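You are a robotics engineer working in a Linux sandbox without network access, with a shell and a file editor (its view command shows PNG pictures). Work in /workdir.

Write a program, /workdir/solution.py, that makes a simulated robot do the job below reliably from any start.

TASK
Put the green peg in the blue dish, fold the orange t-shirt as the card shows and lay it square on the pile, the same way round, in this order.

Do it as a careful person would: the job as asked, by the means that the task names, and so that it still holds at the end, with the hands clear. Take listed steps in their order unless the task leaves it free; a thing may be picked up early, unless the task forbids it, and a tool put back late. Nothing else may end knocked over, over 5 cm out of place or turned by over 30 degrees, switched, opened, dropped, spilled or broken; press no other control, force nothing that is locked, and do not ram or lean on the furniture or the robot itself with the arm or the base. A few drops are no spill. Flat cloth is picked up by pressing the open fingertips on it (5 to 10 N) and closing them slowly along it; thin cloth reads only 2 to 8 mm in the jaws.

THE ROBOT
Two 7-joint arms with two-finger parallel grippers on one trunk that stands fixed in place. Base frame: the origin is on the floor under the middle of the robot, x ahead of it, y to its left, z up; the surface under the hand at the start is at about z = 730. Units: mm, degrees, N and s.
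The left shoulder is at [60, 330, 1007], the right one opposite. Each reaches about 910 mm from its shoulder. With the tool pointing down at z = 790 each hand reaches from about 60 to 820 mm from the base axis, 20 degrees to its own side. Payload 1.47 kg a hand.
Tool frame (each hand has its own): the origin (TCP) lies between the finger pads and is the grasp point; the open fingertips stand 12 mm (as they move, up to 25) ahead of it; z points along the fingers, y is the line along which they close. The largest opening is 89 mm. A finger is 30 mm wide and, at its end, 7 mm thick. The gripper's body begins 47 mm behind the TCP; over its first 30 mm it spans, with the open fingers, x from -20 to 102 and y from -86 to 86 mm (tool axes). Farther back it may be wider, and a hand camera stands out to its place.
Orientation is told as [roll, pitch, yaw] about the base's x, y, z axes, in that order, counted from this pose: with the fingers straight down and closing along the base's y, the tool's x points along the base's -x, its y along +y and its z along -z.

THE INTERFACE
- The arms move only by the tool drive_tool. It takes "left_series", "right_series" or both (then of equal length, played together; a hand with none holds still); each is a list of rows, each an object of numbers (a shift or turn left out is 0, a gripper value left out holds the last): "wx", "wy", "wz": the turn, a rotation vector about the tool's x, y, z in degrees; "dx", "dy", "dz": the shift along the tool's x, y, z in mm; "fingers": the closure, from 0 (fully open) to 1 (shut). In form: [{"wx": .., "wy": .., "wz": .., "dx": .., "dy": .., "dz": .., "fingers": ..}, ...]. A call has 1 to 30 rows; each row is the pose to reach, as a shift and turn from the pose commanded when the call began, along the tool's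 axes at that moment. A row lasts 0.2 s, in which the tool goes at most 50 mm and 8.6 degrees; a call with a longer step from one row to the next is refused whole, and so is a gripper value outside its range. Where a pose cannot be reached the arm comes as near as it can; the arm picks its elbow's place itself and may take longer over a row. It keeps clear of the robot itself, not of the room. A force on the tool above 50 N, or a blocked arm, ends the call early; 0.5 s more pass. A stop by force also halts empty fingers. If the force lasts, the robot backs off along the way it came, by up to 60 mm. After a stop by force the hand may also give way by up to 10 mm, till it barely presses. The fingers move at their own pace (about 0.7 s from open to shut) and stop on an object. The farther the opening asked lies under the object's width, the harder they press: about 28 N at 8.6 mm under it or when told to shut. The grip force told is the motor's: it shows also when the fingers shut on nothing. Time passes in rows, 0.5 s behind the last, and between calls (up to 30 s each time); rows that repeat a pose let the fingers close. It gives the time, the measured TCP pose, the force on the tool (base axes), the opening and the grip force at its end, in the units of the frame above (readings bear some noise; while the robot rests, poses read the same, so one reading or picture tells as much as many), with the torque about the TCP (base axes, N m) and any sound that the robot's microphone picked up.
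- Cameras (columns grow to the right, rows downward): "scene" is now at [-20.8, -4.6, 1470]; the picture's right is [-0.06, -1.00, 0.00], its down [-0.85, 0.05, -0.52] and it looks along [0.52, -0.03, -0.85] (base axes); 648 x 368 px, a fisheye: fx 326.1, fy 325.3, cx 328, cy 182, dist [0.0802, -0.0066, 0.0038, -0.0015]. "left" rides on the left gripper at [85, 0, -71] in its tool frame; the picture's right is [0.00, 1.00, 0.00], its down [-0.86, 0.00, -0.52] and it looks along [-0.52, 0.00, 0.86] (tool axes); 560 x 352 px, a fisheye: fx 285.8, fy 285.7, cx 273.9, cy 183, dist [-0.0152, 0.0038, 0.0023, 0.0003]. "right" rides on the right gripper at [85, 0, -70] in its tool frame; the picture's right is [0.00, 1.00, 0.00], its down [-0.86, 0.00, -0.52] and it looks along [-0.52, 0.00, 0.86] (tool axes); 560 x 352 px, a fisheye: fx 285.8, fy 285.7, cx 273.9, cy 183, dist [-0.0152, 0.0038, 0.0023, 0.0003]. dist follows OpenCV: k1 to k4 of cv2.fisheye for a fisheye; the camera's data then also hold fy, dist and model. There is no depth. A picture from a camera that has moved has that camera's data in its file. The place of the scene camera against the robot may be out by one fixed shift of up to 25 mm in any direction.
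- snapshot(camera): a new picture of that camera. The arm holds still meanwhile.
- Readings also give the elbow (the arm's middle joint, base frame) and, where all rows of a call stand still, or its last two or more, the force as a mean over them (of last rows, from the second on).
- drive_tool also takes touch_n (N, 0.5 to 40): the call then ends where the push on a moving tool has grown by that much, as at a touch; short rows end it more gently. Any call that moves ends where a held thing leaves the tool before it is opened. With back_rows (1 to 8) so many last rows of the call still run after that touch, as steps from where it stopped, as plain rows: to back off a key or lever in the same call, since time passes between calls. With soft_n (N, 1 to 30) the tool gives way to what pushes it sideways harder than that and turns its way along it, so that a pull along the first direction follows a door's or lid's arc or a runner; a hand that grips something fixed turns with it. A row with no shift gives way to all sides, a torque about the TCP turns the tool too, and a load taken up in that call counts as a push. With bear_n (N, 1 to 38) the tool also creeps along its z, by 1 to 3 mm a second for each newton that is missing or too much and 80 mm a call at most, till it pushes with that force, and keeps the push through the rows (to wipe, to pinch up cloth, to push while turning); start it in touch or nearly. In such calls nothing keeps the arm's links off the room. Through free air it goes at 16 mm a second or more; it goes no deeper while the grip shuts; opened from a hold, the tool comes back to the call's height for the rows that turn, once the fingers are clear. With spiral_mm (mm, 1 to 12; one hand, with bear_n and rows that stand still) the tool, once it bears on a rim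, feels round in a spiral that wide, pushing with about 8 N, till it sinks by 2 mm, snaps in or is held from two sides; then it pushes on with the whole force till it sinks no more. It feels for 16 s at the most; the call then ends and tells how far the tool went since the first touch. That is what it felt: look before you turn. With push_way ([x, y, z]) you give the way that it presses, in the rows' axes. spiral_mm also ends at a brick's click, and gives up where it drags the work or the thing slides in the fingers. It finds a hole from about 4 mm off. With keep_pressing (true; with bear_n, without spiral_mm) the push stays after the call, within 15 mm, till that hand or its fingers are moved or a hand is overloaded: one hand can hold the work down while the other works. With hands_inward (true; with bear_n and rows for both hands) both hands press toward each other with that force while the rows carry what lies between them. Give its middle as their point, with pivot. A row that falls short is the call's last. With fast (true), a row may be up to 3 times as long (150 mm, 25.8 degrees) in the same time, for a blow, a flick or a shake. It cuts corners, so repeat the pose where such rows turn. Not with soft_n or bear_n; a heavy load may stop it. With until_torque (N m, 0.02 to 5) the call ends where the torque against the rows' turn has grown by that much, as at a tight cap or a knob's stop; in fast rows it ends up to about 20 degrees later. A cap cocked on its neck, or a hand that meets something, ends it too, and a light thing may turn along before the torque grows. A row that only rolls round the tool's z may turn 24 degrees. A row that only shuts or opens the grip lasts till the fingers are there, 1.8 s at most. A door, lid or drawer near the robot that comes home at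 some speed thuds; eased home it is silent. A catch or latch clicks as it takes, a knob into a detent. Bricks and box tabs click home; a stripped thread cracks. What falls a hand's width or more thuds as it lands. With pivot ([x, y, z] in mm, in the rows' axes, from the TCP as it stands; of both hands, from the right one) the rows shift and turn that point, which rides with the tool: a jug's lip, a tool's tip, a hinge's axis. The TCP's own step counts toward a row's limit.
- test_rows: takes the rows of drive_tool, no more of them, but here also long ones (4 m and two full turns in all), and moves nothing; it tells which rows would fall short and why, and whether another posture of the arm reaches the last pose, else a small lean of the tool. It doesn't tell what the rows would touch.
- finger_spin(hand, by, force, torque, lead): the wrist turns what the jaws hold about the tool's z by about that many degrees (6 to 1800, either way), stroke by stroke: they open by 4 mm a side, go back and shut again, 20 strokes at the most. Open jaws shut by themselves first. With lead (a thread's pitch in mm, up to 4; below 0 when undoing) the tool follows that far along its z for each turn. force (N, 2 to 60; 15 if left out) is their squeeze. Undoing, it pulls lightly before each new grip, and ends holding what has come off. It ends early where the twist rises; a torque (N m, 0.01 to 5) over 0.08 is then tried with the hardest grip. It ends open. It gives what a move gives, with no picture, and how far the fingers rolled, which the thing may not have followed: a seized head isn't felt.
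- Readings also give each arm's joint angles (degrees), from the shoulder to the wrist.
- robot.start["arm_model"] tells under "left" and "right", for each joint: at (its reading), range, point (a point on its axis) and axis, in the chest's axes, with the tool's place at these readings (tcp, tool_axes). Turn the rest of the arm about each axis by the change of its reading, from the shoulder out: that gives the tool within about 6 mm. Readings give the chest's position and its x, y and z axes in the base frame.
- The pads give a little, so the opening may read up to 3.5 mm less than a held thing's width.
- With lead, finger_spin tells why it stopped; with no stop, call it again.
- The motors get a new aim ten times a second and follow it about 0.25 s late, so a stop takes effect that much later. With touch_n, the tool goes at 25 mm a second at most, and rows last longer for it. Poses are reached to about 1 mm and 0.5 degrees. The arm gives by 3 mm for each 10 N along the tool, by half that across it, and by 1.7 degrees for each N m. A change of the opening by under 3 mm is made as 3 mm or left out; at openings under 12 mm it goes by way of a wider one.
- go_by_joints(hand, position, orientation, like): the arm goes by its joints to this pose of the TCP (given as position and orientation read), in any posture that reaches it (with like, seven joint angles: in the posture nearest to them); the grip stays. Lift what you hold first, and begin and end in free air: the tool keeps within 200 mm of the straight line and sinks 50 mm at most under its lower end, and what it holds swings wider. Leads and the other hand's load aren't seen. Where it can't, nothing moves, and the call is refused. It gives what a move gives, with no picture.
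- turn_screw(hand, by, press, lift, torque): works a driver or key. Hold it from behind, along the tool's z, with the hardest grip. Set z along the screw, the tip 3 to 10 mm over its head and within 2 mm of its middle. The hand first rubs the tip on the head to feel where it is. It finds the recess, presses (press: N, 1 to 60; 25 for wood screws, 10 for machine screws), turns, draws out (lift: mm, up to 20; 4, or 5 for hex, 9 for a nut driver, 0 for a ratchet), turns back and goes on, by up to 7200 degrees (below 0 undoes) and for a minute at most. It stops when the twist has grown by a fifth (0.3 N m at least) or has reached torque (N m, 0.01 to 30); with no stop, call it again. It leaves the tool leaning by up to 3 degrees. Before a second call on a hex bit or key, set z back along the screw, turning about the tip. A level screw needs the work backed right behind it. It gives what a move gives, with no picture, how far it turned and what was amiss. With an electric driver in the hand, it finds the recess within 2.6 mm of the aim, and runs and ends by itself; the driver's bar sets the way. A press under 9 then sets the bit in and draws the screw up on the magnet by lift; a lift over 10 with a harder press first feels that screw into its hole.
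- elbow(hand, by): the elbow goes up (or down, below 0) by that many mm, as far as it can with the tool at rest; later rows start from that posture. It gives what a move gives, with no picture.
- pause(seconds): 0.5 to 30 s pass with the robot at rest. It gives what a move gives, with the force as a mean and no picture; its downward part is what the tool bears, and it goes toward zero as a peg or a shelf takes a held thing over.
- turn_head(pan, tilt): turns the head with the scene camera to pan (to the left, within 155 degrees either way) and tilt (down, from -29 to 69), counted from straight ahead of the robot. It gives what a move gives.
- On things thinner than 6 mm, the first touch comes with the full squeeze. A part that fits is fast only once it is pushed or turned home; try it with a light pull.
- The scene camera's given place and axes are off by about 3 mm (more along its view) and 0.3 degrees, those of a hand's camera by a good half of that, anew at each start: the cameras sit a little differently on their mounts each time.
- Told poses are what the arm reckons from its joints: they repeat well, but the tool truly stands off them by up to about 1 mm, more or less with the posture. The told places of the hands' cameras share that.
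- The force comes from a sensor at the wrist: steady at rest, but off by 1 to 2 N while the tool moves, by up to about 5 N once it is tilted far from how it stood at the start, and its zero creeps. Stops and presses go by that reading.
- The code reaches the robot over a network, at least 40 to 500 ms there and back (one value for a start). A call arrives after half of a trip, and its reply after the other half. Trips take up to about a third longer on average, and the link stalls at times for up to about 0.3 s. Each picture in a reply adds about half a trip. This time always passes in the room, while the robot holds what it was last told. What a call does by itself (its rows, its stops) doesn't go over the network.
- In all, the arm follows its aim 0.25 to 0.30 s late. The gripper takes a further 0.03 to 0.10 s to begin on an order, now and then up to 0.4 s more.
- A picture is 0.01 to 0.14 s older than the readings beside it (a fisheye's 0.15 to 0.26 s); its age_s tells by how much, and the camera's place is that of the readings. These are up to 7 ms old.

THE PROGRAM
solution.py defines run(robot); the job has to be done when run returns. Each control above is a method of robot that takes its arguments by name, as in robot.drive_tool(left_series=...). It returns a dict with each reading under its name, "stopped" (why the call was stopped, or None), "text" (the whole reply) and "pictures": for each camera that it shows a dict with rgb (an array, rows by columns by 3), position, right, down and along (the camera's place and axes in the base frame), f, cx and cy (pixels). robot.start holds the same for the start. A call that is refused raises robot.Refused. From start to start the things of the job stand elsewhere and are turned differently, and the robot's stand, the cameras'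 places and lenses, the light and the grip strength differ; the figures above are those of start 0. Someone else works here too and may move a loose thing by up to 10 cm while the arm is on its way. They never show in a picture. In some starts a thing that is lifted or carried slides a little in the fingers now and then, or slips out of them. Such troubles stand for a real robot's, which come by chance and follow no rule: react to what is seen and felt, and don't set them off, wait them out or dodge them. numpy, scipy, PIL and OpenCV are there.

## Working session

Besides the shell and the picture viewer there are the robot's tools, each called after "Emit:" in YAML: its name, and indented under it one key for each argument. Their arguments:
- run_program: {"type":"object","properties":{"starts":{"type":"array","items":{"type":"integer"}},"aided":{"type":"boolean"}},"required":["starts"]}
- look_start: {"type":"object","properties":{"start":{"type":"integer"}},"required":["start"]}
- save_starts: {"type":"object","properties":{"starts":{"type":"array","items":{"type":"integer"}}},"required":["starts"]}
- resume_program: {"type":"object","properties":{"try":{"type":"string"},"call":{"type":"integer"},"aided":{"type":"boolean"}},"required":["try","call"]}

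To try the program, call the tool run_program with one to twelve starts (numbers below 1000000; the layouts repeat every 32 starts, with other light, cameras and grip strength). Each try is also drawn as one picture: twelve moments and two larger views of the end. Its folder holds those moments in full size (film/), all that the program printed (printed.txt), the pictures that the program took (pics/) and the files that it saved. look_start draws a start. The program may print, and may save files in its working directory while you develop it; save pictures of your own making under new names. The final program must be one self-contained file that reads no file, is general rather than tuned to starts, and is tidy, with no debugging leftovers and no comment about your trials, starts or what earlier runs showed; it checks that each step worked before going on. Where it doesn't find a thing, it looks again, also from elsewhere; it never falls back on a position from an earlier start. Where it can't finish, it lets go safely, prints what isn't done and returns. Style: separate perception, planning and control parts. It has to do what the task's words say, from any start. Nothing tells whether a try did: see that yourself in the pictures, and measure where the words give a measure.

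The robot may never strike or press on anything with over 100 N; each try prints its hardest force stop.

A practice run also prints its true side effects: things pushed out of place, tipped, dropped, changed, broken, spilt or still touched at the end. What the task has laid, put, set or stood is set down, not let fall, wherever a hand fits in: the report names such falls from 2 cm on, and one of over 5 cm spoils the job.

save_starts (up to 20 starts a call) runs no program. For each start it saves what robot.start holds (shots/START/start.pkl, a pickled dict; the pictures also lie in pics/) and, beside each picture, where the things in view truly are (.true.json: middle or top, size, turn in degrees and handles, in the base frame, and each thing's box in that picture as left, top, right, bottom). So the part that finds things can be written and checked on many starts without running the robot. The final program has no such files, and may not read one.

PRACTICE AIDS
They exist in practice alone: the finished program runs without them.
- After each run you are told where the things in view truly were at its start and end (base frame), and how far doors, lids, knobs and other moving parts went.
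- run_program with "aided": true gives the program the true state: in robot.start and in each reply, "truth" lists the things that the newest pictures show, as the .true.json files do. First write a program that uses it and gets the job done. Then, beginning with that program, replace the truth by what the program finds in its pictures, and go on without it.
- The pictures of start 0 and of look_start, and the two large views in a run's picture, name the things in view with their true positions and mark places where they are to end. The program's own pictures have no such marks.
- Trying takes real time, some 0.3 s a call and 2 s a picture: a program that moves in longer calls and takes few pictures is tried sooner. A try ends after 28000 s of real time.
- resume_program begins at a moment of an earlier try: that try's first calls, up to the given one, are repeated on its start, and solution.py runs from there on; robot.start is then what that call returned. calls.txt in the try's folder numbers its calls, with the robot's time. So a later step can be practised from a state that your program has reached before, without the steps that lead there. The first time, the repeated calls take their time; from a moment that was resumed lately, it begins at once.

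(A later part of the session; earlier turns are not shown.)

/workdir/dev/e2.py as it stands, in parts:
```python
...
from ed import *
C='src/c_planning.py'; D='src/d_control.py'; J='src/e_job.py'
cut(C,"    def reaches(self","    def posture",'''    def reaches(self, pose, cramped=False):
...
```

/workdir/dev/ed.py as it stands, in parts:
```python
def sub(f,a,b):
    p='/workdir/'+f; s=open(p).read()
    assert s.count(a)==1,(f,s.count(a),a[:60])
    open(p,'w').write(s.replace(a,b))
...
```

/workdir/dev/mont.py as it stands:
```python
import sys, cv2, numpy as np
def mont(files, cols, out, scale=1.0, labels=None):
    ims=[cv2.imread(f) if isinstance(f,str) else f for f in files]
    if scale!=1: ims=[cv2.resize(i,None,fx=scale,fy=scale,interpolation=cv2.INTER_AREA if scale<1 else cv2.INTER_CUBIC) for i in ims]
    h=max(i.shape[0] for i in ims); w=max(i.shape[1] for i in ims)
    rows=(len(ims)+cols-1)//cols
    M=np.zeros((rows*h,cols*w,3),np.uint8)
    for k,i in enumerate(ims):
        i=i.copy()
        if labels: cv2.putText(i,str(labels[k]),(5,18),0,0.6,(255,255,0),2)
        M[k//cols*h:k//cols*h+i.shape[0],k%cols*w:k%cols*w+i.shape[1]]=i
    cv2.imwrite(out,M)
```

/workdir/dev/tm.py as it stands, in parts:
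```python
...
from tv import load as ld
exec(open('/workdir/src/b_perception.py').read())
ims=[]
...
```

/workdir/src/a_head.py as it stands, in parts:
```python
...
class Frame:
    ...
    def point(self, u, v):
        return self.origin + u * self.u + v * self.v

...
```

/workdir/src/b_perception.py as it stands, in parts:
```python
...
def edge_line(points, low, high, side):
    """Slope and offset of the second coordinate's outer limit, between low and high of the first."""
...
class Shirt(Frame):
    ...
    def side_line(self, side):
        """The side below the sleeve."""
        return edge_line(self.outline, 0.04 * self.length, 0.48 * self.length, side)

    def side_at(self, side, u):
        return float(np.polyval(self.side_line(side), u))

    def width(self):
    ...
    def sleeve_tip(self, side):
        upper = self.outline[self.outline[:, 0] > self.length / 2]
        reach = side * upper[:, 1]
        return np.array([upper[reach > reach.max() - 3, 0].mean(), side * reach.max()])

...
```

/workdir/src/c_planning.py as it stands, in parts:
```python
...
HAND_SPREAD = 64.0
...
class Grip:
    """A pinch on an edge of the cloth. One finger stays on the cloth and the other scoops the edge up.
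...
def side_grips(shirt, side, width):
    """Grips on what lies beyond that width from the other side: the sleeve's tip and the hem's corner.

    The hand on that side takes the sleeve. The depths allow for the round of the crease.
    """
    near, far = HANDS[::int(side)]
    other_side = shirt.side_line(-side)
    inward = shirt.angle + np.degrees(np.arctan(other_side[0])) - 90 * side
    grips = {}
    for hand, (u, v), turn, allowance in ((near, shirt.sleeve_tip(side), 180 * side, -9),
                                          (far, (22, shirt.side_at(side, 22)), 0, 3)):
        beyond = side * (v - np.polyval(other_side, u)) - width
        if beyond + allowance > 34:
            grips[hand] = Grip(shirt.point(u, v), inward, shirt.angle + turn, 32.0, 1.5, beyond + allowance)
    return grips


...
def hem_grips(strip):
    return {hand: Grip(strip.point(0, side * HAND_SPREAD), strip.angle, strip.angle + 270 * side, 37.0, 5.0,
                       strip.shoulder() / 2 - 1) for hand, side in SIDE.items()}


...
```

```bash
cd /workdir && cat src/d_control.py
```

```text
# ------------------------------------------------------------------- control

class Arms:
    """Moves the hands along lists of poses and keeps track of where they are."""

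    def __init__(self, robot):
        self.robot, self.reading = robot, robot.start
        self.reach = {hand: Reach(robot.start, hand) for hand in HANDS}
        self.pose = {hand: self.measured(hand, 140 * SIDE[hand]) for hand in HANDS}

    def command(self, control, **arguments):
        try:
            self.reading = getattr(self.robot, control)(**arguments)
        except self.robot.Refused as refusal:
            raise Trouble(f"a move was refused: {refusal}") from refusal

    def opening(self, hand):
        return self.reading[f"{hand}_opening"]

    def measured(self, hand, near_yaw):
        axes = Rotation.from_euler("xyz", self.reading[f"{hand}_orientation"], degrees=True).as_matrix() @ TOOL_DOWN
        along = axes[:, 2]
        lean = np.degrees(np.arctan2(np.hypot(*along[:2]), -along[2])) * unit(heading(along))
        upright = Rotation.from_rotvec([-lean[1], lean[0], 0], degrees=True).apply(-axes[:, 0])
        return Pose(self.reading[f"{hand}_position"] + TIP_AHEAD * along, wrap(heading(upright), near_yaw),
                    self.opening(hand), lean)

    def rows(self, hand, path):
        origin, axes = self.pose[hand].tcp, self.pose[hand].axes
        return [dict(zip(("dx", "dy", "dz", "wx", "wy", "wz", "fingers"), map(float, (
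            *(axes.T @ (pose.tcp - origin)), *Rotation.from_matrix(axes.T @ pose.axes).as_rotvec(degrees=True),
            np.clip(1 - pose.opening / FULL_OPENING, 0, 1))))) for pose in path]

    def note_arrival(self, hand, goal):
        """Keeps the goal as the hand's pose if it is there, else what is measured."""
        actual = self.measured(hand, (goal.yaw + self.pose[hand].yaw) / 2)
        there = np.linalg.norm(actual.tip - goal.tip) < 1.5 and np.abs(actual.axes - goal.axes).max() < 0.02
        self.pose[hand] = goal if there else replace(actual, opening=goal.opening)

    def follow(self, paths, stride=45.0, cramped=False, **options):
        """Takes the hands through their poses in step. Tells whether a touch ended the move."""
        last, steps = dict(self.pose), {hand: [] for hand in paths}
        for goals in zip(*paths.values()):
            goals = {hand: self.reach[hand].leaned(goal, cramped) for hand, goal in zip(paths, goals)}
            count = max(last[hand].rows_to(goal, stride) for hand, goal in goals.items())
            for hand, goal in goals.items():
                steps[hand] += [last[hand].towards(goal, k / count) for k in range(1, count + 1)]
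            last.update(goals)
        for first in range(0, len(steps[hand]), 30):
            part = {hand: path[first:first + 30] for hand, path in steps.items()}
            series = {f"{hand}_series": self.rows(hand, path) for hand, path in part.items()}
            self.command("drive_tool", **series, **options)
            for hand, path in part.items():
                self.note_arrival(hand, path[-1])
            if self.reading["stopped"] and "touch_n" in options:
                return True
            if self.reading["stopped"] or "out of reach" in self.reading["text"]:
                raise Trouble(f"a move was cut short: {self.reading['stopped'] or 'out of reach'}")
        return False

    def move(self, hand, *path, **options):
        return self.follow({hand: path}, **options)

    def travel(self, hand, goal):
        """Goes to a pose by way of a safe height, with the elbow up. It crosses under the other arm low."""
        if self.pose[hand].tip[2] < SAFE_HEIGHT - 10:
            self.move(hand, replace(self.pose[hand].at_height(SAFE_HEIGHT), lean=(0.0, 0.0)))
        reach, side = self.reach[hand], SIDE[hand]
        entry = goal.moved((0.0, side * max(0.0, -100 - side * goal.tip[1])))
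        above = reach.leaned(entry.at_height(max(goal.tip[2], SAFE_HEIGHT)))
        orientation = Rotation.from_matrix(above.axes @ TOOL_DOWN).as_euler("xyz", degrees=True)
        self.command("go_by_joints", hand=hand, position=above.tcp.tolist(), orientation=orientation.tolist(),
                     like=reach.posture(above))
        self.pose[hand] = replace(above, opening=self.pose[hand].opening)
        self.note_arrival(hand, self.pose[hand])
        if self.reading["stopped"]:
            raise Trouble(f"a move was cut short: {self.reading['stopped']}")
        self.move(hand, entry, goal)

    def withdraw(self, hands=HANDS):
        """Takes the hands up and out to their own sides."""
        paths = {}
        for hand in hands:
            pose, side = self.pose[hand], SIDE[hand]
            rest = pose_at((430.0, 380.0 * side), SAFE_HEIGHT + 70, side * np.clip(side * pose.yaw, 45, 300))
            paths[hand] = [pose.at_height(max(pose.tip[2], TABLE + 80)), rest]
        self.follow(paths)

    def picture(self, hand):
        self.command("pause", seconds=0.6)
        pose = self.measured(hand, 0.0)
        return {**self.robot.snapshot(camera=hand)["pictures"][hand], "tool": (pose.tcp, pose.axes, pose.opening)}

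    def pinch(self, grips):
        """Pinches the cloth and lifts it a little."""
        self.follow({hand: [grip.landing().moved(up=30), grip.landing()] for hand, grip in grips.items()}, cramped=True)
        self.follow({hand: grip.closing() for hand, grip in grips.items()}, cramped=True, bear_n=6)
        self.follow({hand: [self.pose[hand].moved(up=16)] for hand in grips}, cramped=True)

    def hold(self, hands, thickness=1.0):
        return all(self.opening(hand) > thickness for hand in hands)

    def set_down(self, hands):
        """Lowers the hands till they or what they hold touch down."""
        for stride, height in ((45.0, TABLE + 26), (2.5, TABLE + 2)):
            paths = {hand: [self.pose[hand].at_height(min(height, self.pose[hand].tip[2]))] for hand in hands}
            if self.follow(paths, stride, cramped=True, touch_n=4):
                return

    def let_go(self, hands):
        """Opens the fingers where they are and lifts them clear."""
        opened = {hand: self.pose[hand].moved(opening=max(self.opening(hand) + 15, 30.0)) for hand in hands}
        self.follow({hand: [pose, pose, pose, pose.moved(up=60)] for hand, pose in opened.items()}, cramped=True)

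    def free_hands(self):
        """Sets down whatever the hands hold and takes them out of the way."""
        shut = [hand for hand in HANDS if self.pose[hand].opening == 0]
        holding = [hand for hand in shut if self.hold([hand])]
        if holding:
            self.set_down(holding)
        if shut:
            self.let_go(shut)
        self.withdraw()
```

```bash
cd /workdir && cat src/e_job.py src/f_run.py
```

```text
# ----------------------------------------------------------------------- job

class Job:
    """The steps of the job. Each looks, does what is left to do, and looks again."""

    SEARCH_SPOTS = ((420.0, 200.0), (420.0, 60.0), (540.0, 150.0), (380.0, 350.0))

    def __init__(self, robot):
        self.arms = Arms(robot)
        self.pile = self.pile_top = self.dish = None
        self.cloth_middle = self.shirt = self.packet = None
        self.fold_angle = 0.0
        self.laid = False

    def repeat(self, look, act, tries=4):
        """Acts on what a look shows is left to do, till a look shows that nothing is."""
        for _ in range(tries):
            todo, reason = look(), "a look shows that the step did not work"
            if not todo:
                return
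            try:
                act(todo)
            except Trouble as trouble:
                reason = str(trouble)
                self.arms.free_hands()
        if look():
            raise Trouble(reason)

    # Looking

    def view(self, hand, spot, height, yaw, opening=FULL_OPENING):
        self.arms.travel(hand, replace(viewing_pose(spot, height, yaw), opening=opening))
        return self.arms.picture(hand)

    def search(self, name, hand, find, z, first=()):
        """Looks from one place after another till the thing is found."""
        for spot in [*first, *(np.array(self.SEARCH_SPOTS) * [1, SIDE[hand]])]:
            found = find(search_view(self.view(hand, spot, 500, 0.0), z))
            if found is not None:
                return found
        raise Trouble(f"the {name} was not found")

    def locate_pile(self):
        """Measures the pile's top from right above it, and its height from two places."""
        self.arms.withdraw(["right"])
        for _ in range(3):
            known = self.pile or self.search("pile", "left", find_pile, TABLE + 40)
            above = self.view("left", known.origin, 380, known.angle + 90)
            if self.pile_top is None:
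                self.pile_top = top_height(above, self.view("left", known.point(90, 0), 380, known.angle + 90), known)
            self.pile = find_pile(TopView(above, known.origin, 240, self.pile_top - 3))
            if self.pile is not None and np.linalg.norm(self.pile.origin - known.origin) < 30:
                return
        raise Trouble("the pile could not be measured")

    def dish_without_peg(self):
        """The dish, unless the peg lies in it."""
        for _ in range(3):
            known = self.dish or self.search("dish", "left", find_dish, DISH_RIM, [(560.0, self.pile.origin[1])])
            picture = self.view("left", known.origin, 300, known.angle % 180)
            self.dish = find_dish(TopView(picture, known.origin, 220, DISH_RIM))
            if self.dish is not None and np.linalg.norm(self.dish.origin - known.origin) < 30:
                peg = find_peg(TopView(picture, known.origin, 220, TABLE + 17), self.pile)
                return None if peg is not None and self.dish.inset(peg.corners()).min() > 0 else self.dish
        raise Trouble("the dish could not be measured")

    def cloth_outline(self, z, height, yaw, offset=(0.0, 0.0), opening=FULL_OPENING):
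        """The outline of the shirt on the table, seen from above its middle, wherever that has got to."""
        for _ in range(4):
            spot = self.cloth_middle
            if spot is None:
                spot = middle_of(self.search("orange shirt", "right", lambda view: find_cloth(view, self.pile, 0.7), z))
            picture = self.view("right", spot + offset, height, yaw, opening)
            outline = find_cloth(TopView(picture, spot, 400, z), self.pile)
            self.cloth_middle = None if outline is None else middle_of(outline)
            if outline is not None and np.linalg.norm(self.cloth_middle - spot) < 50:
                return outline
        raise Trouble("the orange shirt could not be measured")

    def locate_shirt(self):
        angle = self.shirt.angle if self.shirt else 0.0
        self.shirt = measure_shirt(self.cloth_outline(TABLE + 4, 490, angle, -50 * unit(angle), 14.0), angle)
        return self.shirt

    def locate_packet(self):
        outline = self.cloth_outline(TABLE + 16, 330, wrap(self.fold_angle, period=180) - 90)
        self.packet = squared_box(outline, self.fold_angle)
        self.fold_angle = self.packet.angle
        if max(abs(self.packet.length - FOLDED_LENGTH), abs(self.packet.width - FOLDED_WIDTH)) > 2 * NEAT_WITHIN:
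            raise Trouble(f"the folded shirt measures {self.packet.width:.0f} x {self.packet.length:.0f} mm")
        return self.packet

    # The peg

    def put_peg_in_dish(self):
        self.locate_pile()
        self.repeat(self.dish_without_peg, lambda dish: self.carry_peg(self.take_peg(), dish), tries=6)
        self.arms.withdraw(["left"])

    def take_peg(self):
        """Hovers over the peg till it is seen right under the hand and grips its middle. Gives the height under it."""
        arms = self.arms
        peg = self.search("peg", "left", lambda view: find_peg(view, self.pile), TABLE + 10)
        for _ in range(4):
            floor = self.pile_top if self.pile.inset(peg.origin) > 0 else TABLE
            hover = pose_at(peg.origin, floor + 95, wrap(peg.angle, 60, 180), 42.0)
            arms.travel("left", hover)
            aim, peg = peg, find_peg(TopView(arms.picture("left"), peg.origin, 160, floor + 12), self.pile)
            if peg is None:
                raise Trouble("the peg is not where it was seen")
            if np.linalg.norm(peg.origin - aim.origin) < 10:
                break
        grip = pose_at(peg.origin, floor + 4, wrap(peg.angle, hover.yaw, 180), 42.0)
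        arms.move("left", grip.moved(up=50), grip.moved(up=28))
        arms.move("left", grip, touch_n=8)
        if arms.pose["left"].tip[2] > floor + 14:
            raise Trouble("the fingers met something beside the peg")
        arms.move("left", replace(arms.pose["left"], opening=0.0))
        if not 10 < arms.opening("left") < 32:
            raise Trouble("the peg could not be gripped")
        return floor

    def carry_peg(self, floor, dish):
        """Carries the peg low and sets it into the dish; if that has moved, it goes back where it lay."""
        arms = self.arms
        route = peg_route(arms.pose["left"].at_height(max(floor + 20, DISH_RIM + 21)), dish, self.pile)
        arms.move("left", *route, stride=25)
        if not dish_is_at(TopView(arms.picture("left"), dish.origin, 110, DISH_RIM), dish):
            arms.move("left", *route[::-1], stride=25)
        arms.set_down(["left"])
        arms.let_go(["left"])

    # The shirt

    def take(self, grips, thickness=1.0):
        """Sets the grips by a close look at their edges, pinches, and feels that each hand holds the cloth."""
        arms = self.arms
        arms.withdraw()
        for hand, grip in grips.items():
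            arms.travel(hand, grip.landing().moved(up=95))
        edges = {hand: find_edge(arms.picture(hand), self.pile, grip.edge, grip.inward) for hand, grip in grips.items()}
        if any(edge is None or np.linalg.norm(edge - grips[hand].edge) > 14 for hand, edge in edges.items()):
            raise Trouble("the cloth is not where it was seen")
        grips = set_on_edges(grips, edges)
        arms.pinch(grips)
        if not arms.hold(grips, thickness):
            raise Trouble("the cloth could not be gripped")
        return grips

    def turn_over(self, grips, end_height, end_lean):
        """Folds the held cloth over; if a hand loses it, the other one still ends the fold."""
        arms = self.arms
        paths = {hand: fold_path(arms.pose[hand], grip, end_height, end_lean) for hand, grip in grips.items()}
        try:
            arms.follow(paths, stride=48)
        except Trouble:
            if arms.hold(grips):
                raise
            arms.follow({hand: path[-1:] for hand, path in paths.items()}, stride=25)
        arms.follow({hand: wiping_path(arms.pose[hand], unit(grip.inward)) for hand, grip in grips.items()})
        arms.withdraw()

    def fold_sides(self):
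        width = (self.locate_shirt().width() + FOLDED_WIDTH) / 2
        self.repeat(lambda: side_grips(self.locate_shirt(), 1, width), self.fold_left_side)
        self.repeat(lambda: side_grips(self.locate_shirt(), -1, FOLDED_WIDTH + 2),
                    lambda grips: self.turn_over(self.take(grips), 22, 20))

    def fold_left_side(self, grips):
        """First draws the shirt as far to the left as the left hand needs it for the other side's corner."""
        arms = self.arms
        shift = shift_into_reach(self.shirt, arms.reach["left"])
        grips = self.take(grips)
        if shift > 0 and len(grips) == 2:
            lifts = {"left": 45.0, "right": 15.0}
            arms.follow({hand: [arms.pose[hand].moved(shift * self.shirt.v, lifts[hand])] for hand in grips}, stride=16)
            grips = {hand: replace(grip, depth=grip.depth - lifts[hand] / 9) for hand, grip in grips.items()}
        self.turn_over(grips, 16, 12)

    def fold_in_half(self):
        def look():
            outline = self.cloth_outline(TABLE + 4, 370, self.shirt.angle - 90)
            if np.ptp(outline @ self.shirt.u) < 1.5 * FOLDED_LENGTH:
                return None
            self.shirt = measure_shirt(outline, self.shirt.angle)
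            return hem_grips(self.shirt)

        self.repeat(look, lambda grips: self.turn_over(self.take(grips), 24, 0))
        self.fold_angle = self.shirt.angle - 180

    def turn_round(self):
        """Turns the packet so that its collar will point the same way as the pile's once it is turned over."""
        def draw_round(grips):
            arms = self.arms
            self.take(grips)
            try:
                arms.move("right", *turning_path(arms.pose["right"], self.packet), stride=28)
            finally:
                self.fold_angle = arms.pose["right"].yaw + 85
                self.cloth_middle = arms.pose["right"].tip[:2] - 80 * unit(self.fold_angle)
            arms.move("right", *leaving_path(arms.pose["right"], unit(self.fold_angle)))

        self.repeat(lambda: turning_grips(self.packet) if self.locate_packet().angle < -15 else None, draw_round)

    def lay_on_pile(self):
        def look():
            if self.laid:
                return None
            self.locate_pile()
            self.arms.withdraw(["left"])
            return carrying_grips(self.locate_packet())

        self.repeat(look, self.carry_packet)

    def carry_packet(self, grips):
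        arms = self.arms
        grips = self.take(grips, thickness=5.2)
        hanging = self.packet.length - np.mean([grip.inset for grip in grips.values()])
        height = self.pile_top + hanging + 35
        arms.follow({hand: lifting_path(arms.pose[hand], grip, height) for hand, grip in grips.items()}, stride=30)
        for _ in range(2):
            known = self.pile
            arms.follow({hand: [over_pile(known, hand, known.length / 2 + 28, height)] for hand in HANDS}, stride=28)
            seen = pile_beside_shirt(TopView(arms.picture("left"), known.origin, 240, self.pile_top - 3), known)
            if np.linalg.norm(seen.origin - known.origin) < 15:
                break
            self.pile = seen
        if not arms.hold(HANDS):
            raise Trouble("the folded shirt has slipped from a hand")
        end = self.packet.length / 2 - hanging
        arms.follow({hand: laying_path(self.pile, self.pile_top, hand, hanging, end) for hand in HANDS},
                    stride=18, cramped=True)
        self.laid = True
        arms.follow({hand: leaving_path(arms.pose[hand], -self.pile.u) for hand in HANDS}, cramped=True)
        arms.withdraw()

    def check_result(self):
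        picture = self.view("left", self.pile.origin, 380, self.pile.angle + 90)
        shirt = find_laid_shirt(TopView(picture, self.pile.origin, 240, self.pile_top + 22), self.pile)
        if shirt is None or abs(wrap(shirt.angle - self.pile.angle)) > 45:
            raise Trouble("the shirt is not seen on the pile with its front up and its collar the right way")
        off = np.abs(self.pile.local(shirt.corners()) - self.pile.local(self.pile.corners())).max()
        if off > NEAT_WITHIN:
            raise Trouble(f"the shirt lies {off:.0f} mm off the pile's edges")
        if self.dish_without_peg():
            raise Trouble("the peg is no longer in the dish")
        self.arms.withdraw()


def run(robot):
    job = Job(robot)
    steps = [("the peg in the dish", job.put_peg_in_dish),
             ("the shirt's sides folded in", job.fold_sides),
             ("the shirt folded in half", job.fold_in_half),
             ("the shirt turned round", job.turn_round),
             ("the shirt laid on the pile", job.lay_on_pile),
             ("a neat result", job.check_result)]
    for index, (_, step) in enumerate(steps):
        try:
            step()
        except Trouble as trouble:
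            with suppress(Trouble):
                job.arms.free_hands()
            print(f"Stopped: {trouble}. Not done: {', '.join(name for name, _ in steps[index:])}.")
            return
    print("Done: the peg is in the dish and the folded shirt lies on the pile.")
```

```bash
cd /workdir && cat dev/build.py dev/devtools.py dev/x1.py dev/x6.py dev/f.py dev/ed.py dev/k.sh dev/s.py; ls runs
```

```text
import sys,glob,re
src=''.join(open(f).read() for f in sorted(glob.glob('/workdir/src/[a-e]_*.py')))
if len(sys.argv)>1:
    lib=open('/workdir/dev/lib1.py').read()
    d=open('/workdir/dev/devtools.py').read()
    d=d.replace('__IDS__',re.search(r'^IDS = (.*)$',lib,re.M)[1]).replace('__MODEL__',re.search(r'^MODEL = (.*)$',lib,re.M)[1])
    src+=d+open(sys.argv[1]).read()
else: src+=open('/workdir/src/f_run.py').read()
open('/workdir/solution.py','w').write(src); compile(src,'solution.py','exec'); print(len(src.split('\n')),'lines')


# ======================= DEV =======================
import time, json
T0 = time.time()
IDS = __IDS__
MODEL = __MODEL__
def log(*a):
    with open('log.txt', 'a') as f: print(*a, file=f)
def rnd(x, n=0): return np.round(np.asarray(x, float), n).tolist() if n else np.round(np.asarray(x, float)).astype(int).tolist()
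class Proxy:
    def __init__(s, robot):
        s.r = robot; s.Refused = robot.Refused; s.start = dict(robot.start); s.n = 0; s.watch = (); s.truth = {}; s.shown = None
        if 'arm_model' not in s.start: s.start.update({k: v for k, v in MODEL.items() if k not in s.start})
        if 'left_position' not in s.start: s.start.update(robot.pause(seconds=0.5)); s.start.update({k: v for k, v in MODEL.items() if k not in s.start})
        s.note(robot.start)
    def note(s, r):
        for t in r.get('truth') or []:
            if t['name'] != 'folded t-shirt' or t['centre'][2] > 750: s.truth[t['name']] = t
    def __getattr__(s, name):
        def call(**kw):
            import inspect
            who = [f.function for f in inspect.stack()[1:9] if f.function not in ('follow', 'move', 'run', '<module>', 'wrapped', 'command', '<lambda>', '<dictcomp>', 'repeat', 'dev_step')][:2]
            try: r = getattr(s.r, name)(**kw)
            except s.Refused as e: log('REFUSED', name, who, str(e)[:400]); raise
            s.n += 1; s.note(r)
            if name == 'pause': return r
            if name == 'snapshot':
                t = s.truth.get('orange t-shirt'); d = t and ' '.join(f'{k[:4]}{rnd(v, 2 if k == "lies_open" else 0)}'.replace(', ', ',') for k, v in t.items() if k not in ('name', 'box', 'corners'))
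                log(f'{s.n} snap', kw['camera'], d if d != s.shown else ''); s.shown = d
                return r
            hands = [h for h in HANDS if h + '_series' in kw or kw.get('hand') == h]
            odd = [l for l in r['text'].split('\n') if ': [' not in l and not l.split(':')[0].endswith(('time', 'opening', 'force'))]
            def hs(h):
                Q = Rotation.from_euler('xyz', r[h + '_orientation'], degrees=True).as_matrix() @ TOOL_DOWN
                return f"| {h[0].upper()} {rnd(r[h + '_position'] + 25 * Q[:, 2], 1)} ln{rnd(np.degrees(np.arcsin(Q[:2, 2])))} F{rnd(r[h + '_ft_force'])} o{r[h + '_opening']} g{r[h + '_gripper_force']:.0f} J{rnd(r[h + '_joint angles'])}".replace(', ', ',')
            log(f"{s.n} {'/'.join(who)}{'*' if name != 'drive_tool' else ''} t={r['time']} w={time.time() - T0:.0f}", *map(hs, hands), *odd)
            if s.watch and name == 'drive_tool' and who[0] in s.watch: s.snapshot(camera='scene')
            return r
        return call
def show(x):
    if isinstance(x, Shirt):
        sl = lambda s, a, b: edge_line(x.outline, a * x.length, b * x.length, s)
        try: return f"Shirt {rnd(x.origin,1)} a{x.angle:.1f} L{x.length:.0f} left{rnd(np.polyval(sl(1,.06,.5),[20,220]))}..{rnd(np.polyval(sl(1,.5,.9),[240,400]))} right{rnd(np.polyval(sl(-1,.06,.5),[20,220]))}..{rnd(np.polyval(sl(-1,.5,.9),[240,400]))} tips{rnd(x.sleeve_tip(1))}{rnd(x.sleeve_tip(-1))} sh{x.shoulder():.0f}"
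        except Exception as e: return f'Shirt {rnd(x.origin,1)} {e}'
    if isinstance(x, dict): return ' '.join(f'{h[0]}:d{g.depth:.0f},o{g.opening:.0f}' for h, g in x.items())
    if isinstance(x, Box): return f"Box {rnd(x.origin,1)} a{x.angle:.1f} {x.length:.0f}x{x.width:.0f}"
    if isinstance(x, Frame): return f"Frame {rnd(x.origin,1)} a{x.angle:.1f}"
    if isinstance(x, np.ndarray): return str(rnd(x, 1)) if x.size < 9 else f'array{x.shape}'
    return str(x)
def trace(*names):
    for name in names:
        def make(f, name):
            def wrapped(*a, **k):
                r = f(*a, **k); log('   >', name, show(r), ('from ' + show(a[2])) if name == 'find_edge' else ''); return r
            return wrapped
        globals()[name] = make(globals()[name], name)
trace('find_peg', 'find_dish', 'find_pile', 'top_height', 'measure_shirt', 'find_edge', 'dish_is_at', 'squared_box', 'pile_beside_shirt', 'find_laid_shirt', 'set_on_edges')
def start_id(robot): return IDS.get(tuple(robot.start.get('left_position', ())))


def real_run(robot):
    global job; job = Job(robot)
    steps = [("the peg in the dish", job.put_peg_in_dish),
             ("the shirt's sides folded in", job.fold_sides),
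             ("the shirt folded in half", job.fold_in_half),
             ("the shirt turned round", job.turn_round),
             ("the shirt laid on the pile", job.lay_on_pile),
             ("a neat result", job.check_result)]
    for index, (_, step) in enumerate(steps):
        try:
            log('=====', step.__name__); step()
        except Trouble as trouble:
            log('TROUBLE', trouble)
            with suppress(Trouble):
                job.arms.free_hands()
            print(f"Stopped: {trouble}. Not done: {', '.join(name for name, _ in steps[index:])}.")
            return
    print("Done: the peg is in the dish and the folded shirt lies on the pile.")

_init = Trouble.__init__
def _logged(self, *a): log('RAISED', *a); _init(self, *a)
Trouble.__init__ = _logged
def run(robot):
    P = Proxy(robot); P.watch = ('turn_over', 'carry_packet')
    log({k: (v.get('centre') or v.get('top'), v.get('yaw')) for k, v in P.truth.items() if 'teal' not in k})
    real_run(P)
    if job.laid:
        job.view('left', job.pile.origin, 380, job.pile.angle + 90)
        job.arms.travel('left', pose_at(job.pile.point(0, 250), 850, 270 + job.pile.angle, lean=-40 * job.pile.v)); P.snapshot(camera='left')
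def run(robot):
    P = Proxy(robot); job = Job(P); arms = job.arms
    log({'folded t-shirt': ([401.0, 199.0, 761.0], -76.0)})
    pile = job.pile = Box(np.array([402.7, 198.0]), 15.2, 223, 180); top = 766
    def pat(hand, u, v, z):
        s = SIDE[hand]
        return pose_at(pile.point(u, s * (v + 7)), z, pile.angle + 180 * s, 0.0, -6 * s * pile.v)
    for h in HANDS: arms.travel(h, pat(h, 85, 125, top + 70))
    for u in (85, 45):
        arms.follow({h: [pat(h, u, 118, top + 8)] for h in HANDS}, cramped=True)
        arms.follow({h: [pat(h, u, 84, top + 8), pat(h, u, 84, top + 8)] for h in HANDS}, stride=8, cramped=True)
        P.snapshot(camera='left')
        arms.follow({h: [pat(h, u, 118, top + 8)] for h in HANDS}, stride=12, cramped=True)
    arms.withdraw()
    job.view('left', job.pile.origin, 380, job.pile.angle + 90)
    job.arms.travel('left', pose_at(job.pile.point(0, 250), 850, 270 + job.pile.angle, lean=-40 * job.pile.v)); P.snapshot(camera='left')
# final-state numbers and sheet
exec(open('/workdir/dev/off.py').read())
import re,os
tiles=[]
for d in sorted(sum([glob.glob('/workdir/runs/'+a+'*') for a in sys.argv[1].split(',')],[]),key=lambda d:(d.split('_')[0],int(re.search(r'start(\d+)',d)[1]))):
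    log=open(d+'/log.txt').read(); name=os.path.basename(d)
    if re.search(r'^TROUBLE',log,re.M): print(name,'TROUBLE'); continue
    m=re.search(r"'folded t-shirt': \(\[([-\d.]+), ([-\d.]+), [\d.]+\], ([-\d.]+)\)",log)
    true=Box(np.array([float(m[1]),float(m[2])]),float(m[3])+90,229,189)
    L=sorted(glob.glob(d+'/pics/*left.png')); top=load(L[-2])
    v=TopView(top,true.origin,160,787,cell=.75)
    h=np.median(v.hue[v.warm()&(true.inset(v.xy)>20)])
    blob=v.blobs(v.coloured(0,h+11,.36),15000,1e5)[0]; out=v.outline(blob); loc=true.local(out)
    b=squared_box(out,true.angle); bl=b.local(out)
    e=[loc[:,0].min()+114.5,loc[:,0].max()-114.5,loc[:,1].max()-94.5,loc[:,1].min()+94.5]
    w=[np.polyval(edge_line(bl,-90,90,s),[-85,85])*s for s in (1,-1)]
    tz=re.findall(r'top_(\d+)',log)[-1]; nk=true.local(np.array(eval(re.findall(r'neck(\[[^\]]*\])',log)[-1])[:2],float))
    pk=re.findall(r'squared_box Box \S+ \S+ a(\S+) (\d+x\d+)',log[log.find('===== turn_round'):])
    print(f"{name:12} near{e[0]:+4.0f} far{e[1]:+4.0f} left{e[2]:+4.0f} right{e[3]:+4.0f} size {b.length:.0f}x{b.width:.0f} wn{w[0][0]+w[1][0]:.0f} wf{w[0][1]+w[1][1]:.0f} off{np.round(true.local(b.origin))} da{b.angle-true.angle:+.1f} out{-b.inset(out).min():.0f} top{tz} neck{np.round(nk)} pk{[p[1] for p in pk[:2]]}")
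    im=draw(v,None,true); c=im.shape[0]/2
    im=cv2.warpAffine(im,cv2.getRotationMatrix2D((c,c),-true.angle,1),im.shape[:2])[int(c)-185:int(c)+185,int(c)-160:int(c)+160]
    s=cv2.rotate(cv2.imread(L[-1]),cv2.ROTATE_180)[90:200,170:390]
    t=np.vstack([im,cv2.resize(s,(320,160),interpolation=cv2.INTER_CUBIC)]).copy(); cv2.putText(t,name,(3,14),0,.5,(255,255,0),1); tiles.append(t)
n=int(os.environ.get('C',4))
while len(tiles)%n: tiles.append(tiles[0]*0)
cv2.imwrite('/workdir/dev/m1.png',np.vstack([np.hstack(tiles[i:i+n]) for i in range(0,len(tiles),n)]))
def sub(f,a,b):
    p='/workdir/'+f; s=open(p).read()
    assert s.count(a)==1,(f,s.count(a),a[:60])
    open(p,'w').write(s.replace(a,b))
def cut(f,a,b,new):
    """replace from the start of a up to (not including) b; b=None: to the end"""
    p='/workdir/'+f; s=open(p).read()
    i=s.index(a); j=len(s) if b is None else s.index(b,i+1)
    open(p,'w').write(s[:i]+new+s[j:])
#!/bin/bash
# key lines of a run's log
for d in /workdir/runs/$1*; do echo "## $(basename $d)"; sed -n "/${2:-===== fold_sides}/,\$p" $d/log.txt | grep "measure_shirt\|squared_box\|TROUBLE\|REFUSED\|reach\|stop${3:+\\|$3}" | sed 's/ w=[0-9]*//; s/   > //; s/measure_shirt //; s/squared_box //' | cut -c1-${4:-200}; done
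# stage sheet: one row per run; top views of the survey pictures after each fold and the end views
exec(open('/workdir/dev/off.py').read())
import re,os
rows=[]
for d in sorted(sum([glob.glob('/workdir/runs/'+a+'*') for a in sys.argv[1].split(',')],[])):
    fs=[f for f in sorted(glob.glob(d+'/pics/*.png')) if 'scene' not in f and '/000_' not in f]
    P=[(f,load(f)) for f in fs]
    hi=[(f,p) for f,p in P if 'right' in f and p['position'][2]>1040]
    tiles=[]
    for f,p in hi:
        z=p['position'][2]
        if z>1150:
            v=search_view(p,TABLE+8); m=v.warm()&(np.abs(v.xy[...,1]-p['position'][1])<200)
            if (m.sum()*4>128000 or z>1225) and 'all' not in sys.argv: continue
        c=p['position'][:2]+([55,0] if z>1150 else [0,0]); r=250 if z>1080 else 150
        im=draw(TopView(p,c,r,TABLE+8,cell=r/200))[:400,:400]
        tiles.append(im[:,60:360] if z>1150 else im[:,100:300] if z>1080 else im[:,40:360])
    tiles=tiles[-int(os.environ.get('N',4)):]
    log=open(d+'/log.txt').read()
    if 'TROUBLE' not in log:
        m=re.search(r"'folded t-shirt': \(\[([-\d.]+), ([-\d.]+), [\d.]+\], ([-\d.]+)\)",log)
        L=[(f,p) for f,p in P if 'left' in f]
        if m:
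            true=Box(np.array([float(m[1]),float(m[2])]),float(m[3])+90,229,189)
            tiles.append(draw(TopView(L[-2][1],true.origin,150,790,cell=.75),None,true)[:400,:400])
        s=cv2.rotate(cv2.imread(L[-1][0]),cv2.ROTATE_180)[90:200,170:390]; tiles.append(np.pad(cv2.resize(s,(440,220),interpolation=cv2.INTER_CUBIC),((0,180),(0,0),(0,0))))
    row=np.hstack(tiles).copy(); cv2.putText(row,os.path.basename(d),(3,16),0,.6,(255,255,0),2); rows.append(row)
W=max(r.shape[1] for r in rows)
im=np.vstack([np.pad(r,((0,0),(0,W-r.shape[1]),(0,0))) for r in rows]); sc=float(os.environ.get('S',1))
cv2.imwrite('/workdir/dev/m1.png',cv2.resize(im,None,fx=sc,fy=sc,interpolation=cv2.INTER_AREA))
002_start2
003_start2
004_start2
005_start1
005_start18
006_start1
006_start15
006_start18
006_start2
006_start6
006_start8
007_start0
007_start2
007_start7
008_start0
008_start2
008_start7
009_start0
009_start2
009_start7
010_start0
011_start0
012_start0
013_start7
014_start0
014_start15
014_start7
015_start0
015_start11
015_start16
015_start6
016_start1
016_start10
016_start2
016_start3
016_start4
016_start5
016_start8
016_start9
018_start15
018_start33
018_start4
018_start8
019_start4
```

View /workdir/start0/pics/000_scene.png

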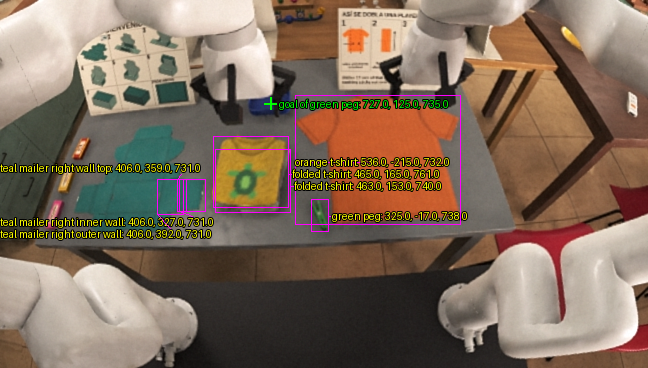

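View /workdir/dev/m1.png

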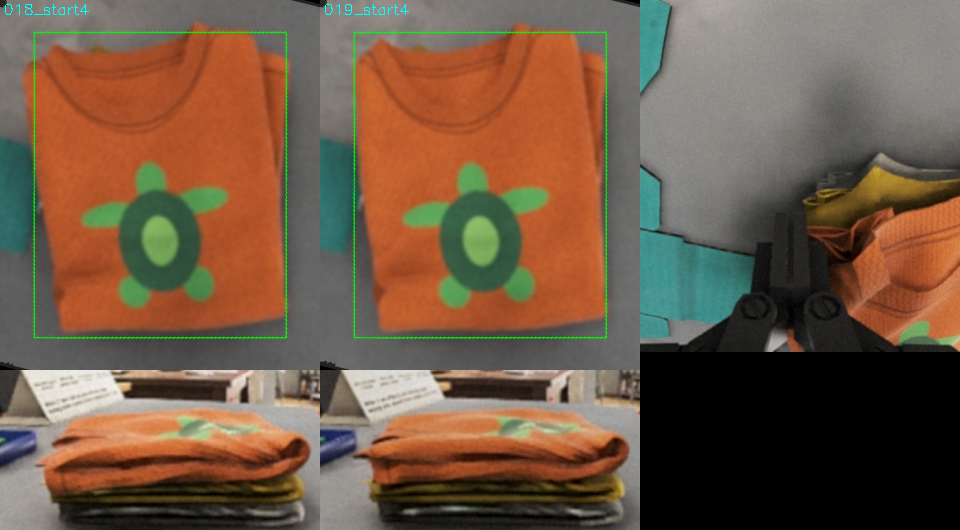

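```bash
cd /workdir && cat dev/off.py && bash dev/k.sh 018 "===== fold_sides" "set_on_edges" 220 && N=5 python3 dev/s.py 018_start4,018_start8 all
```

```text
import sys,glob,json; sys.path.insert(0,'/workdir/dev')
from mont import mont
exec(''.join(open(f).read() for f in sorted(glob.glob('/workdir/src/[a-c]_*.py'))))
def load(f,o=89):
    p=json.load(open(f[:-4]+'.json')); p['rgb']=cv2.imread(f)[...,::-1].copy()
    for k in ('position','right','down','along'): p[k]=np.array(p[k],float)
    if 'scene' not in f:
        r,d,a=(p[k] for k in ('right','down','along'))
        X=-0.86*d-0.52*a; Z=-0.52*d+0.86*a; Q=np.array([X/np.linalg.norm(X),r,Z/np.linalg.norm(Z)]).T
        p['tool']=(p['position']-Q@[85,0,-70.5],Q,o)
    return p
def files(run,cam): return sorted(glob.glob(f'/workdir/runs/{run}/pics/*{cam}.png'))
def draw(view,mask=None,box=None):
    im=np.uint8(view.rgb[...,::-1]).copy(); im[~view.seen]//=3
    if mask is not None: im[mask&~ndimage.binary_erosion(mask)]=(255,0,0)
    if box is not None: im[np.abs(box.inset(view.xy))<.6*view.cell]=(0,255,0)
    return im[::-1,::-1].copy()
## 018_start15
Shirt [303.0, -113.8] a-0.1 L435 left[166, 166]..[207, 247] right[-166, -166]..[-207, -249] tips[336, 258][335, -259] sh0 
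Shirt [303.0, -113.4] a-0.1 L435 left[166, 165]..[208, 247] right[-166, -166]..[-207, -248] tips[336, 258][335, -258] sh0 
set_on_edges l:d159,o32 r:d78,o32 
Shirt [299.9, -153.7] a0.8 L444 left[127, 128]..[129, 127] right[-127, -129]..[-177, -207] tips[326, 129][336, -222] sh1 
Shirt [300.0, -153.5] a0.8 L441 left[127, 128]..[129, 127] right[-127, -129]..[-169, -231] tips[325, 129][336, -221] sh0 
set_on_edges r:d158,o31 l:d76,o33 
Shirt [299.3, -121.3] a0.8 L431 left[93, 94]..[94, 91] right[-93, -94]..[-94, -91] tips[279, 94][277, -94] sh-2 
Shirt [299.7, -121.7] a0.8 L449 left[94, 94]..[94, 90] right[-93, -94]..[-94, -92] tips[292, 94][311, -94] sh434 
set_on_edges l:d217,o38 r:d215,o36 
Box [636.1, -118.6] a-178.1 219x183 
set_on_edges r:d0,o37 
Box [520.1, -111.5] a11.4 215x179 
Box [512.6, 277.0] a22.8 221x177 
Box [520.2, -111.5] a11.4 216x179 
set_on_edges l:d2,o39 r:d-2,o35 
Box [490.7, 270.2] a22.9 177x177 
Box [512.5, 274.0] a21.9 223x186 
## 018_start33
Shirt [302.8, -111.6] a-0.3 L433 left[166, 166]..[208, 246] right[-166, -165]..[-206, -248] tips[335, 258][335, -258] sh0 
Shirt [303.0, -111.8] a-0.2 L434 left[166, 166]..[207, 247] right[-166, -165]..[-209, -245] tips[335, 258][334, -257] sh0 
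set_on_edges l:d159,o33 r:d78,o31 
Shirt [301.3, -151.8] a0.6 L437 left[126, 128]..[128, 129] right[-126, -128]..[-169, -230] tips[324, 129][335, -220] sh0 
Shirt [300.7, -152.3] a0.7 L439 left[126, 128]..[127, 128] right[-126, -128]..[-170, -230] tips[324, 128][335, -221] sh1 
set_on_edges r:d157,o30 l:d75,o34 
Shirt [298.8, -117.0] a0.0 L432 left[92, 93]..[93, 93] right[-92, -93]..[-93, -90] tips[276, 94][274, -93] sh-2 
Shirt [302.3, -117.6] a0.2 L446 left[92, 93]..[92, 92] right[-92, -93]..[-93, -92] tips[325, 93][313, -93] sh432 
set_on_edges l:d216,o38 r:d214,o36 
Box [636.4, -120.4] a-178.6 217x185 
set_on_edges r:d0,o37 
Box [527.0, -110.0] a14.2 216x184 
Box [468.1, 262.4] a-14.3 224x181 
Box [527.0, -109.9] a14.2 215x184 
set_on_edges l:d2,o39 r:d-2,o35 
Box [443.1, 265.4] a-14.3 184x182 
Box [475.7, 258.6] a-13.0 227x192 
## 018_start4
Shirt [249.2, -215.4] a0.0 L437 left[166, 166]..[207, 253] right[-166, -166]..[-208, -247] tips[336, 258][337, -259] sh0 
Shirt [249.5, -214.9] a-0.1 L436 left[166, 166]..[208, 249] right[-167, -166]..[-208, -252] tips[337, 259][336, -259] sh0 
set_on_edges l:d162,o34 r:d78,o30 
Shirt [248.0, -221.9] a1.5 L449 left[127, 130]..[130, 128] right[-127, -130]..[-196, -148] tips[306, 130][333, -223] sh1 
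Shirt [247.8, -221.4] a1.5 L440 left[128, 131]..[130, 127] right[-128, -131]..[-174, -231] tips[301, 131][334, -225] sh1 
set_on_edges r:d163,o29 l:d80,o35 
Shirt [244.4, -186.4] a1.9 L435 left[92, 91]..[90, 83] right[-92, -90]..[-90, -90] tips[248, 91][270, -91] sh-2 
Shirt [246.0, -181.9] a2.0 L451 left[92, 90]..[90, 82] right[-92, -90]..[-91, -90] tips[255, 90][328, -91] sh438 
set_on_edges l:d217,o36 r:d219,o38 
Box [585.2, -172.4] a-176.5 222x179 
set_on_edges r:d0,o37 
Box [527.7, -166.3] a19.5 220x179 
Box [402.7, 198.0] a15.2 223x180 
Box [527.8, -166.6] a19.5 220x179 
set_on_edges l:d2,o39 r:d-2,o35 
Box [378.8, 193.6] a15.3 182x179 
Box [405.6, 199.4] a17.4 229x183 
## 018_start8
Shirt [302.7, -113.9] a-0.1 L437 left[167, 167]..[208, 252] right[-167, -167]..[-206, -259] tips[337, 260][337, -259] sh0 
Shirt [303.1, -114.5] a-0.0 L438 left[167, 167]..[209, 248] right[-167, -167]..[-208, -252] tips[337, 259][338, -259] sh-0 
set_on_edges l:d160,o33 r:d79,o31 
Shirt [300.6, -154.3] a1.0 L438 left[127, 129]..[129, 129] right[-127, -129]..[-167, -238] tips[324, 130][337, -222] sh0 
Shirt [300.1, -154.0] a0.9 L440 left[127, 129]..[129, 129] right[-126, -129]..[-166, -238] tips[325, 130][338, -222] sh0 
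set_on_edges r:d161,o31 l:d75,o33 
Shirt [298.7, -121.6] a1.4 L437 left[92, 93]..[93, 91] right[-92, -93]..[-93, -89] tips[280, 93][271, -93] sh-1 
Shirt [295.7, -122.9] a1.5 L451 left[92, 93]..[92, 89] right[-92, -93]..[-93, -90] tips[300, 93][299, -93] sh438 
set_on_edges l:d217,o36 r:d219,o38 
Box [634.9, -114.3] a-176.6 219x183 
set_on_edges r:d0,o37 
Box [529.7, -114.7] a17.0 218x179 
Box [464.8, 291.3] a-4.2 222x178 
Box [529.6, -114.8] a16.9 218x179 
set_on_edges l:d-0,o37 r:d0,o37 
Box [441.4, 286.5] a-4.3 178x179 
Box [467.9, 292.8] a-3.3 222x181 
```

View /workdir/dev/m1.png

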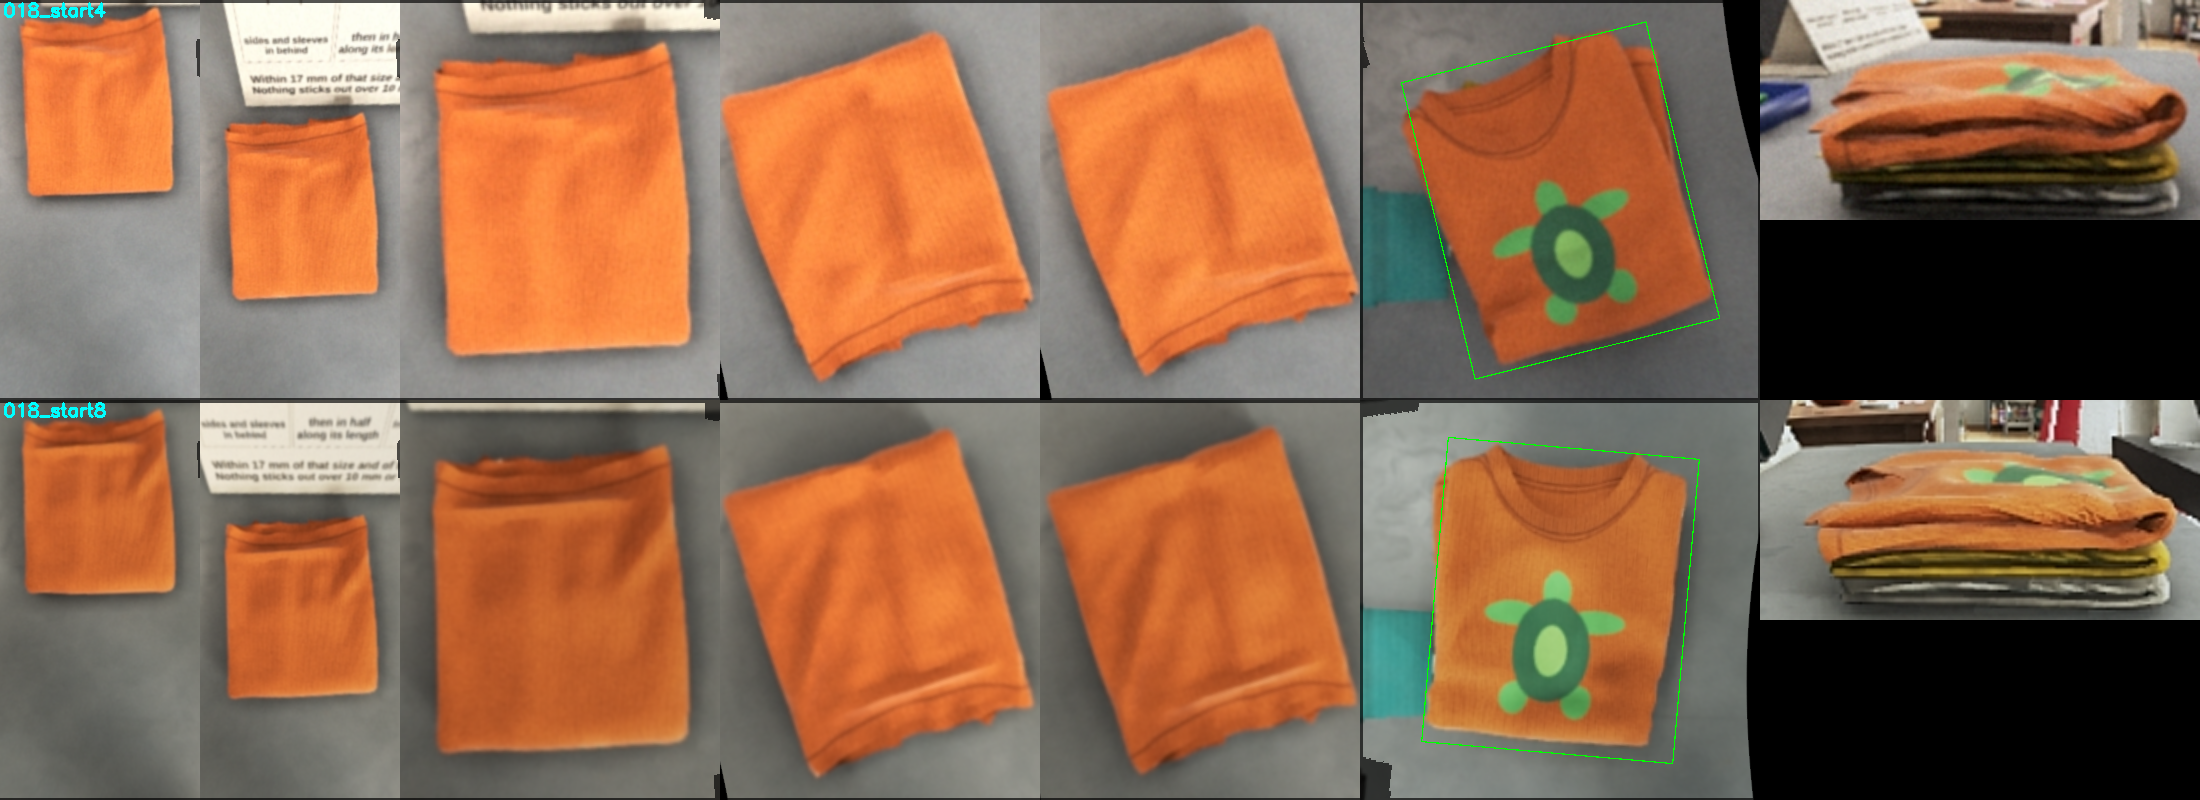

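```bash
cd /workdir && cp -r src dev/src_v3 && cat > dev/e3.py <<'EOF'
exec(open('/workdir/dev/ed.py').read())
sub('src/b_perception.py','''        """The side below the sleeve."""
        return edge_line(self.outline, 0.04 * self.length, 0.48 * self.length, side)

    def side_at(self, side, u):
        return float(np.polyval(self.side_line(side), u))
''','''        """The side below the sleeve, or all of it once the sleeve is folded in."""
        lower, whole = (edge_line(self.outline, 0.04 * self.length, end * self.length, side) for end in (0.48, 0.9))
        u, v = self.sleeve_tip(side)
        return lower if side * (v - np.polyval(lower, u)) > 25 else whole

    def side_at(self, side, u):
        return float(np.polyval(self.side_line(side), u))

    def direction(self, *sides):
        """The mean direction of these sides."""
        return self.angle + np.degrees(np.mean([self.side_line(side)[0] for side in sides]))
''')
sub('src/c_planning.py','''    other_side = shirt.side_line(-side)
    inward = shirt.angle + np.degrees(np.arctan(other_side[0])) - 90 * side
    grips = {}
    for hand, (u, v), turn, allowance in ((near, shirt.sleeve_tip(side), 180 * side, -9),
                                          (far, (22, shirt.side_at(side, 22)), 0, 3)):
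        beyond = side * (v - np.polyval(other_side, u)) - width
''','''    inward = shirt.direction(-side) - 90 * side
    grips = {}
    for hand, (u, v), turn, allowance in ((near, shirt.sleeve_tip(side), 180 * side, -8),
                                          (far, (22, shirt.side_at(side, 22)), 0, 7)):
        beyond = side * (v - shirt.side_at(-side, u)) - width
''')
sub('src/c_planning.py','''    return {hand: Grip(strip.point(0, side * HAND_SPREAD), strip.angle, strip.angle + 270 * side, 37.0, 5.0,
''','''    inward = strip.direction(1, -1)
    return {hand: Grip(strip.point(0, side * HAND_SPREAD), inward, inward + 270 * side, 37.0, 5.0,
''')
sub('src/e_job.py','FOLDED_WIDTH + 2)','FOLDED_WIDTH + 1)')
sub('src/e_job.py','end = self.packet.length / 2 - hanging\n','end = self.packet.length / 2 - hanging - 3\n')
EOF
python3 dev/e3.py && python3 dev/build.py dev/x1.py
```

```text
1061 lines
```

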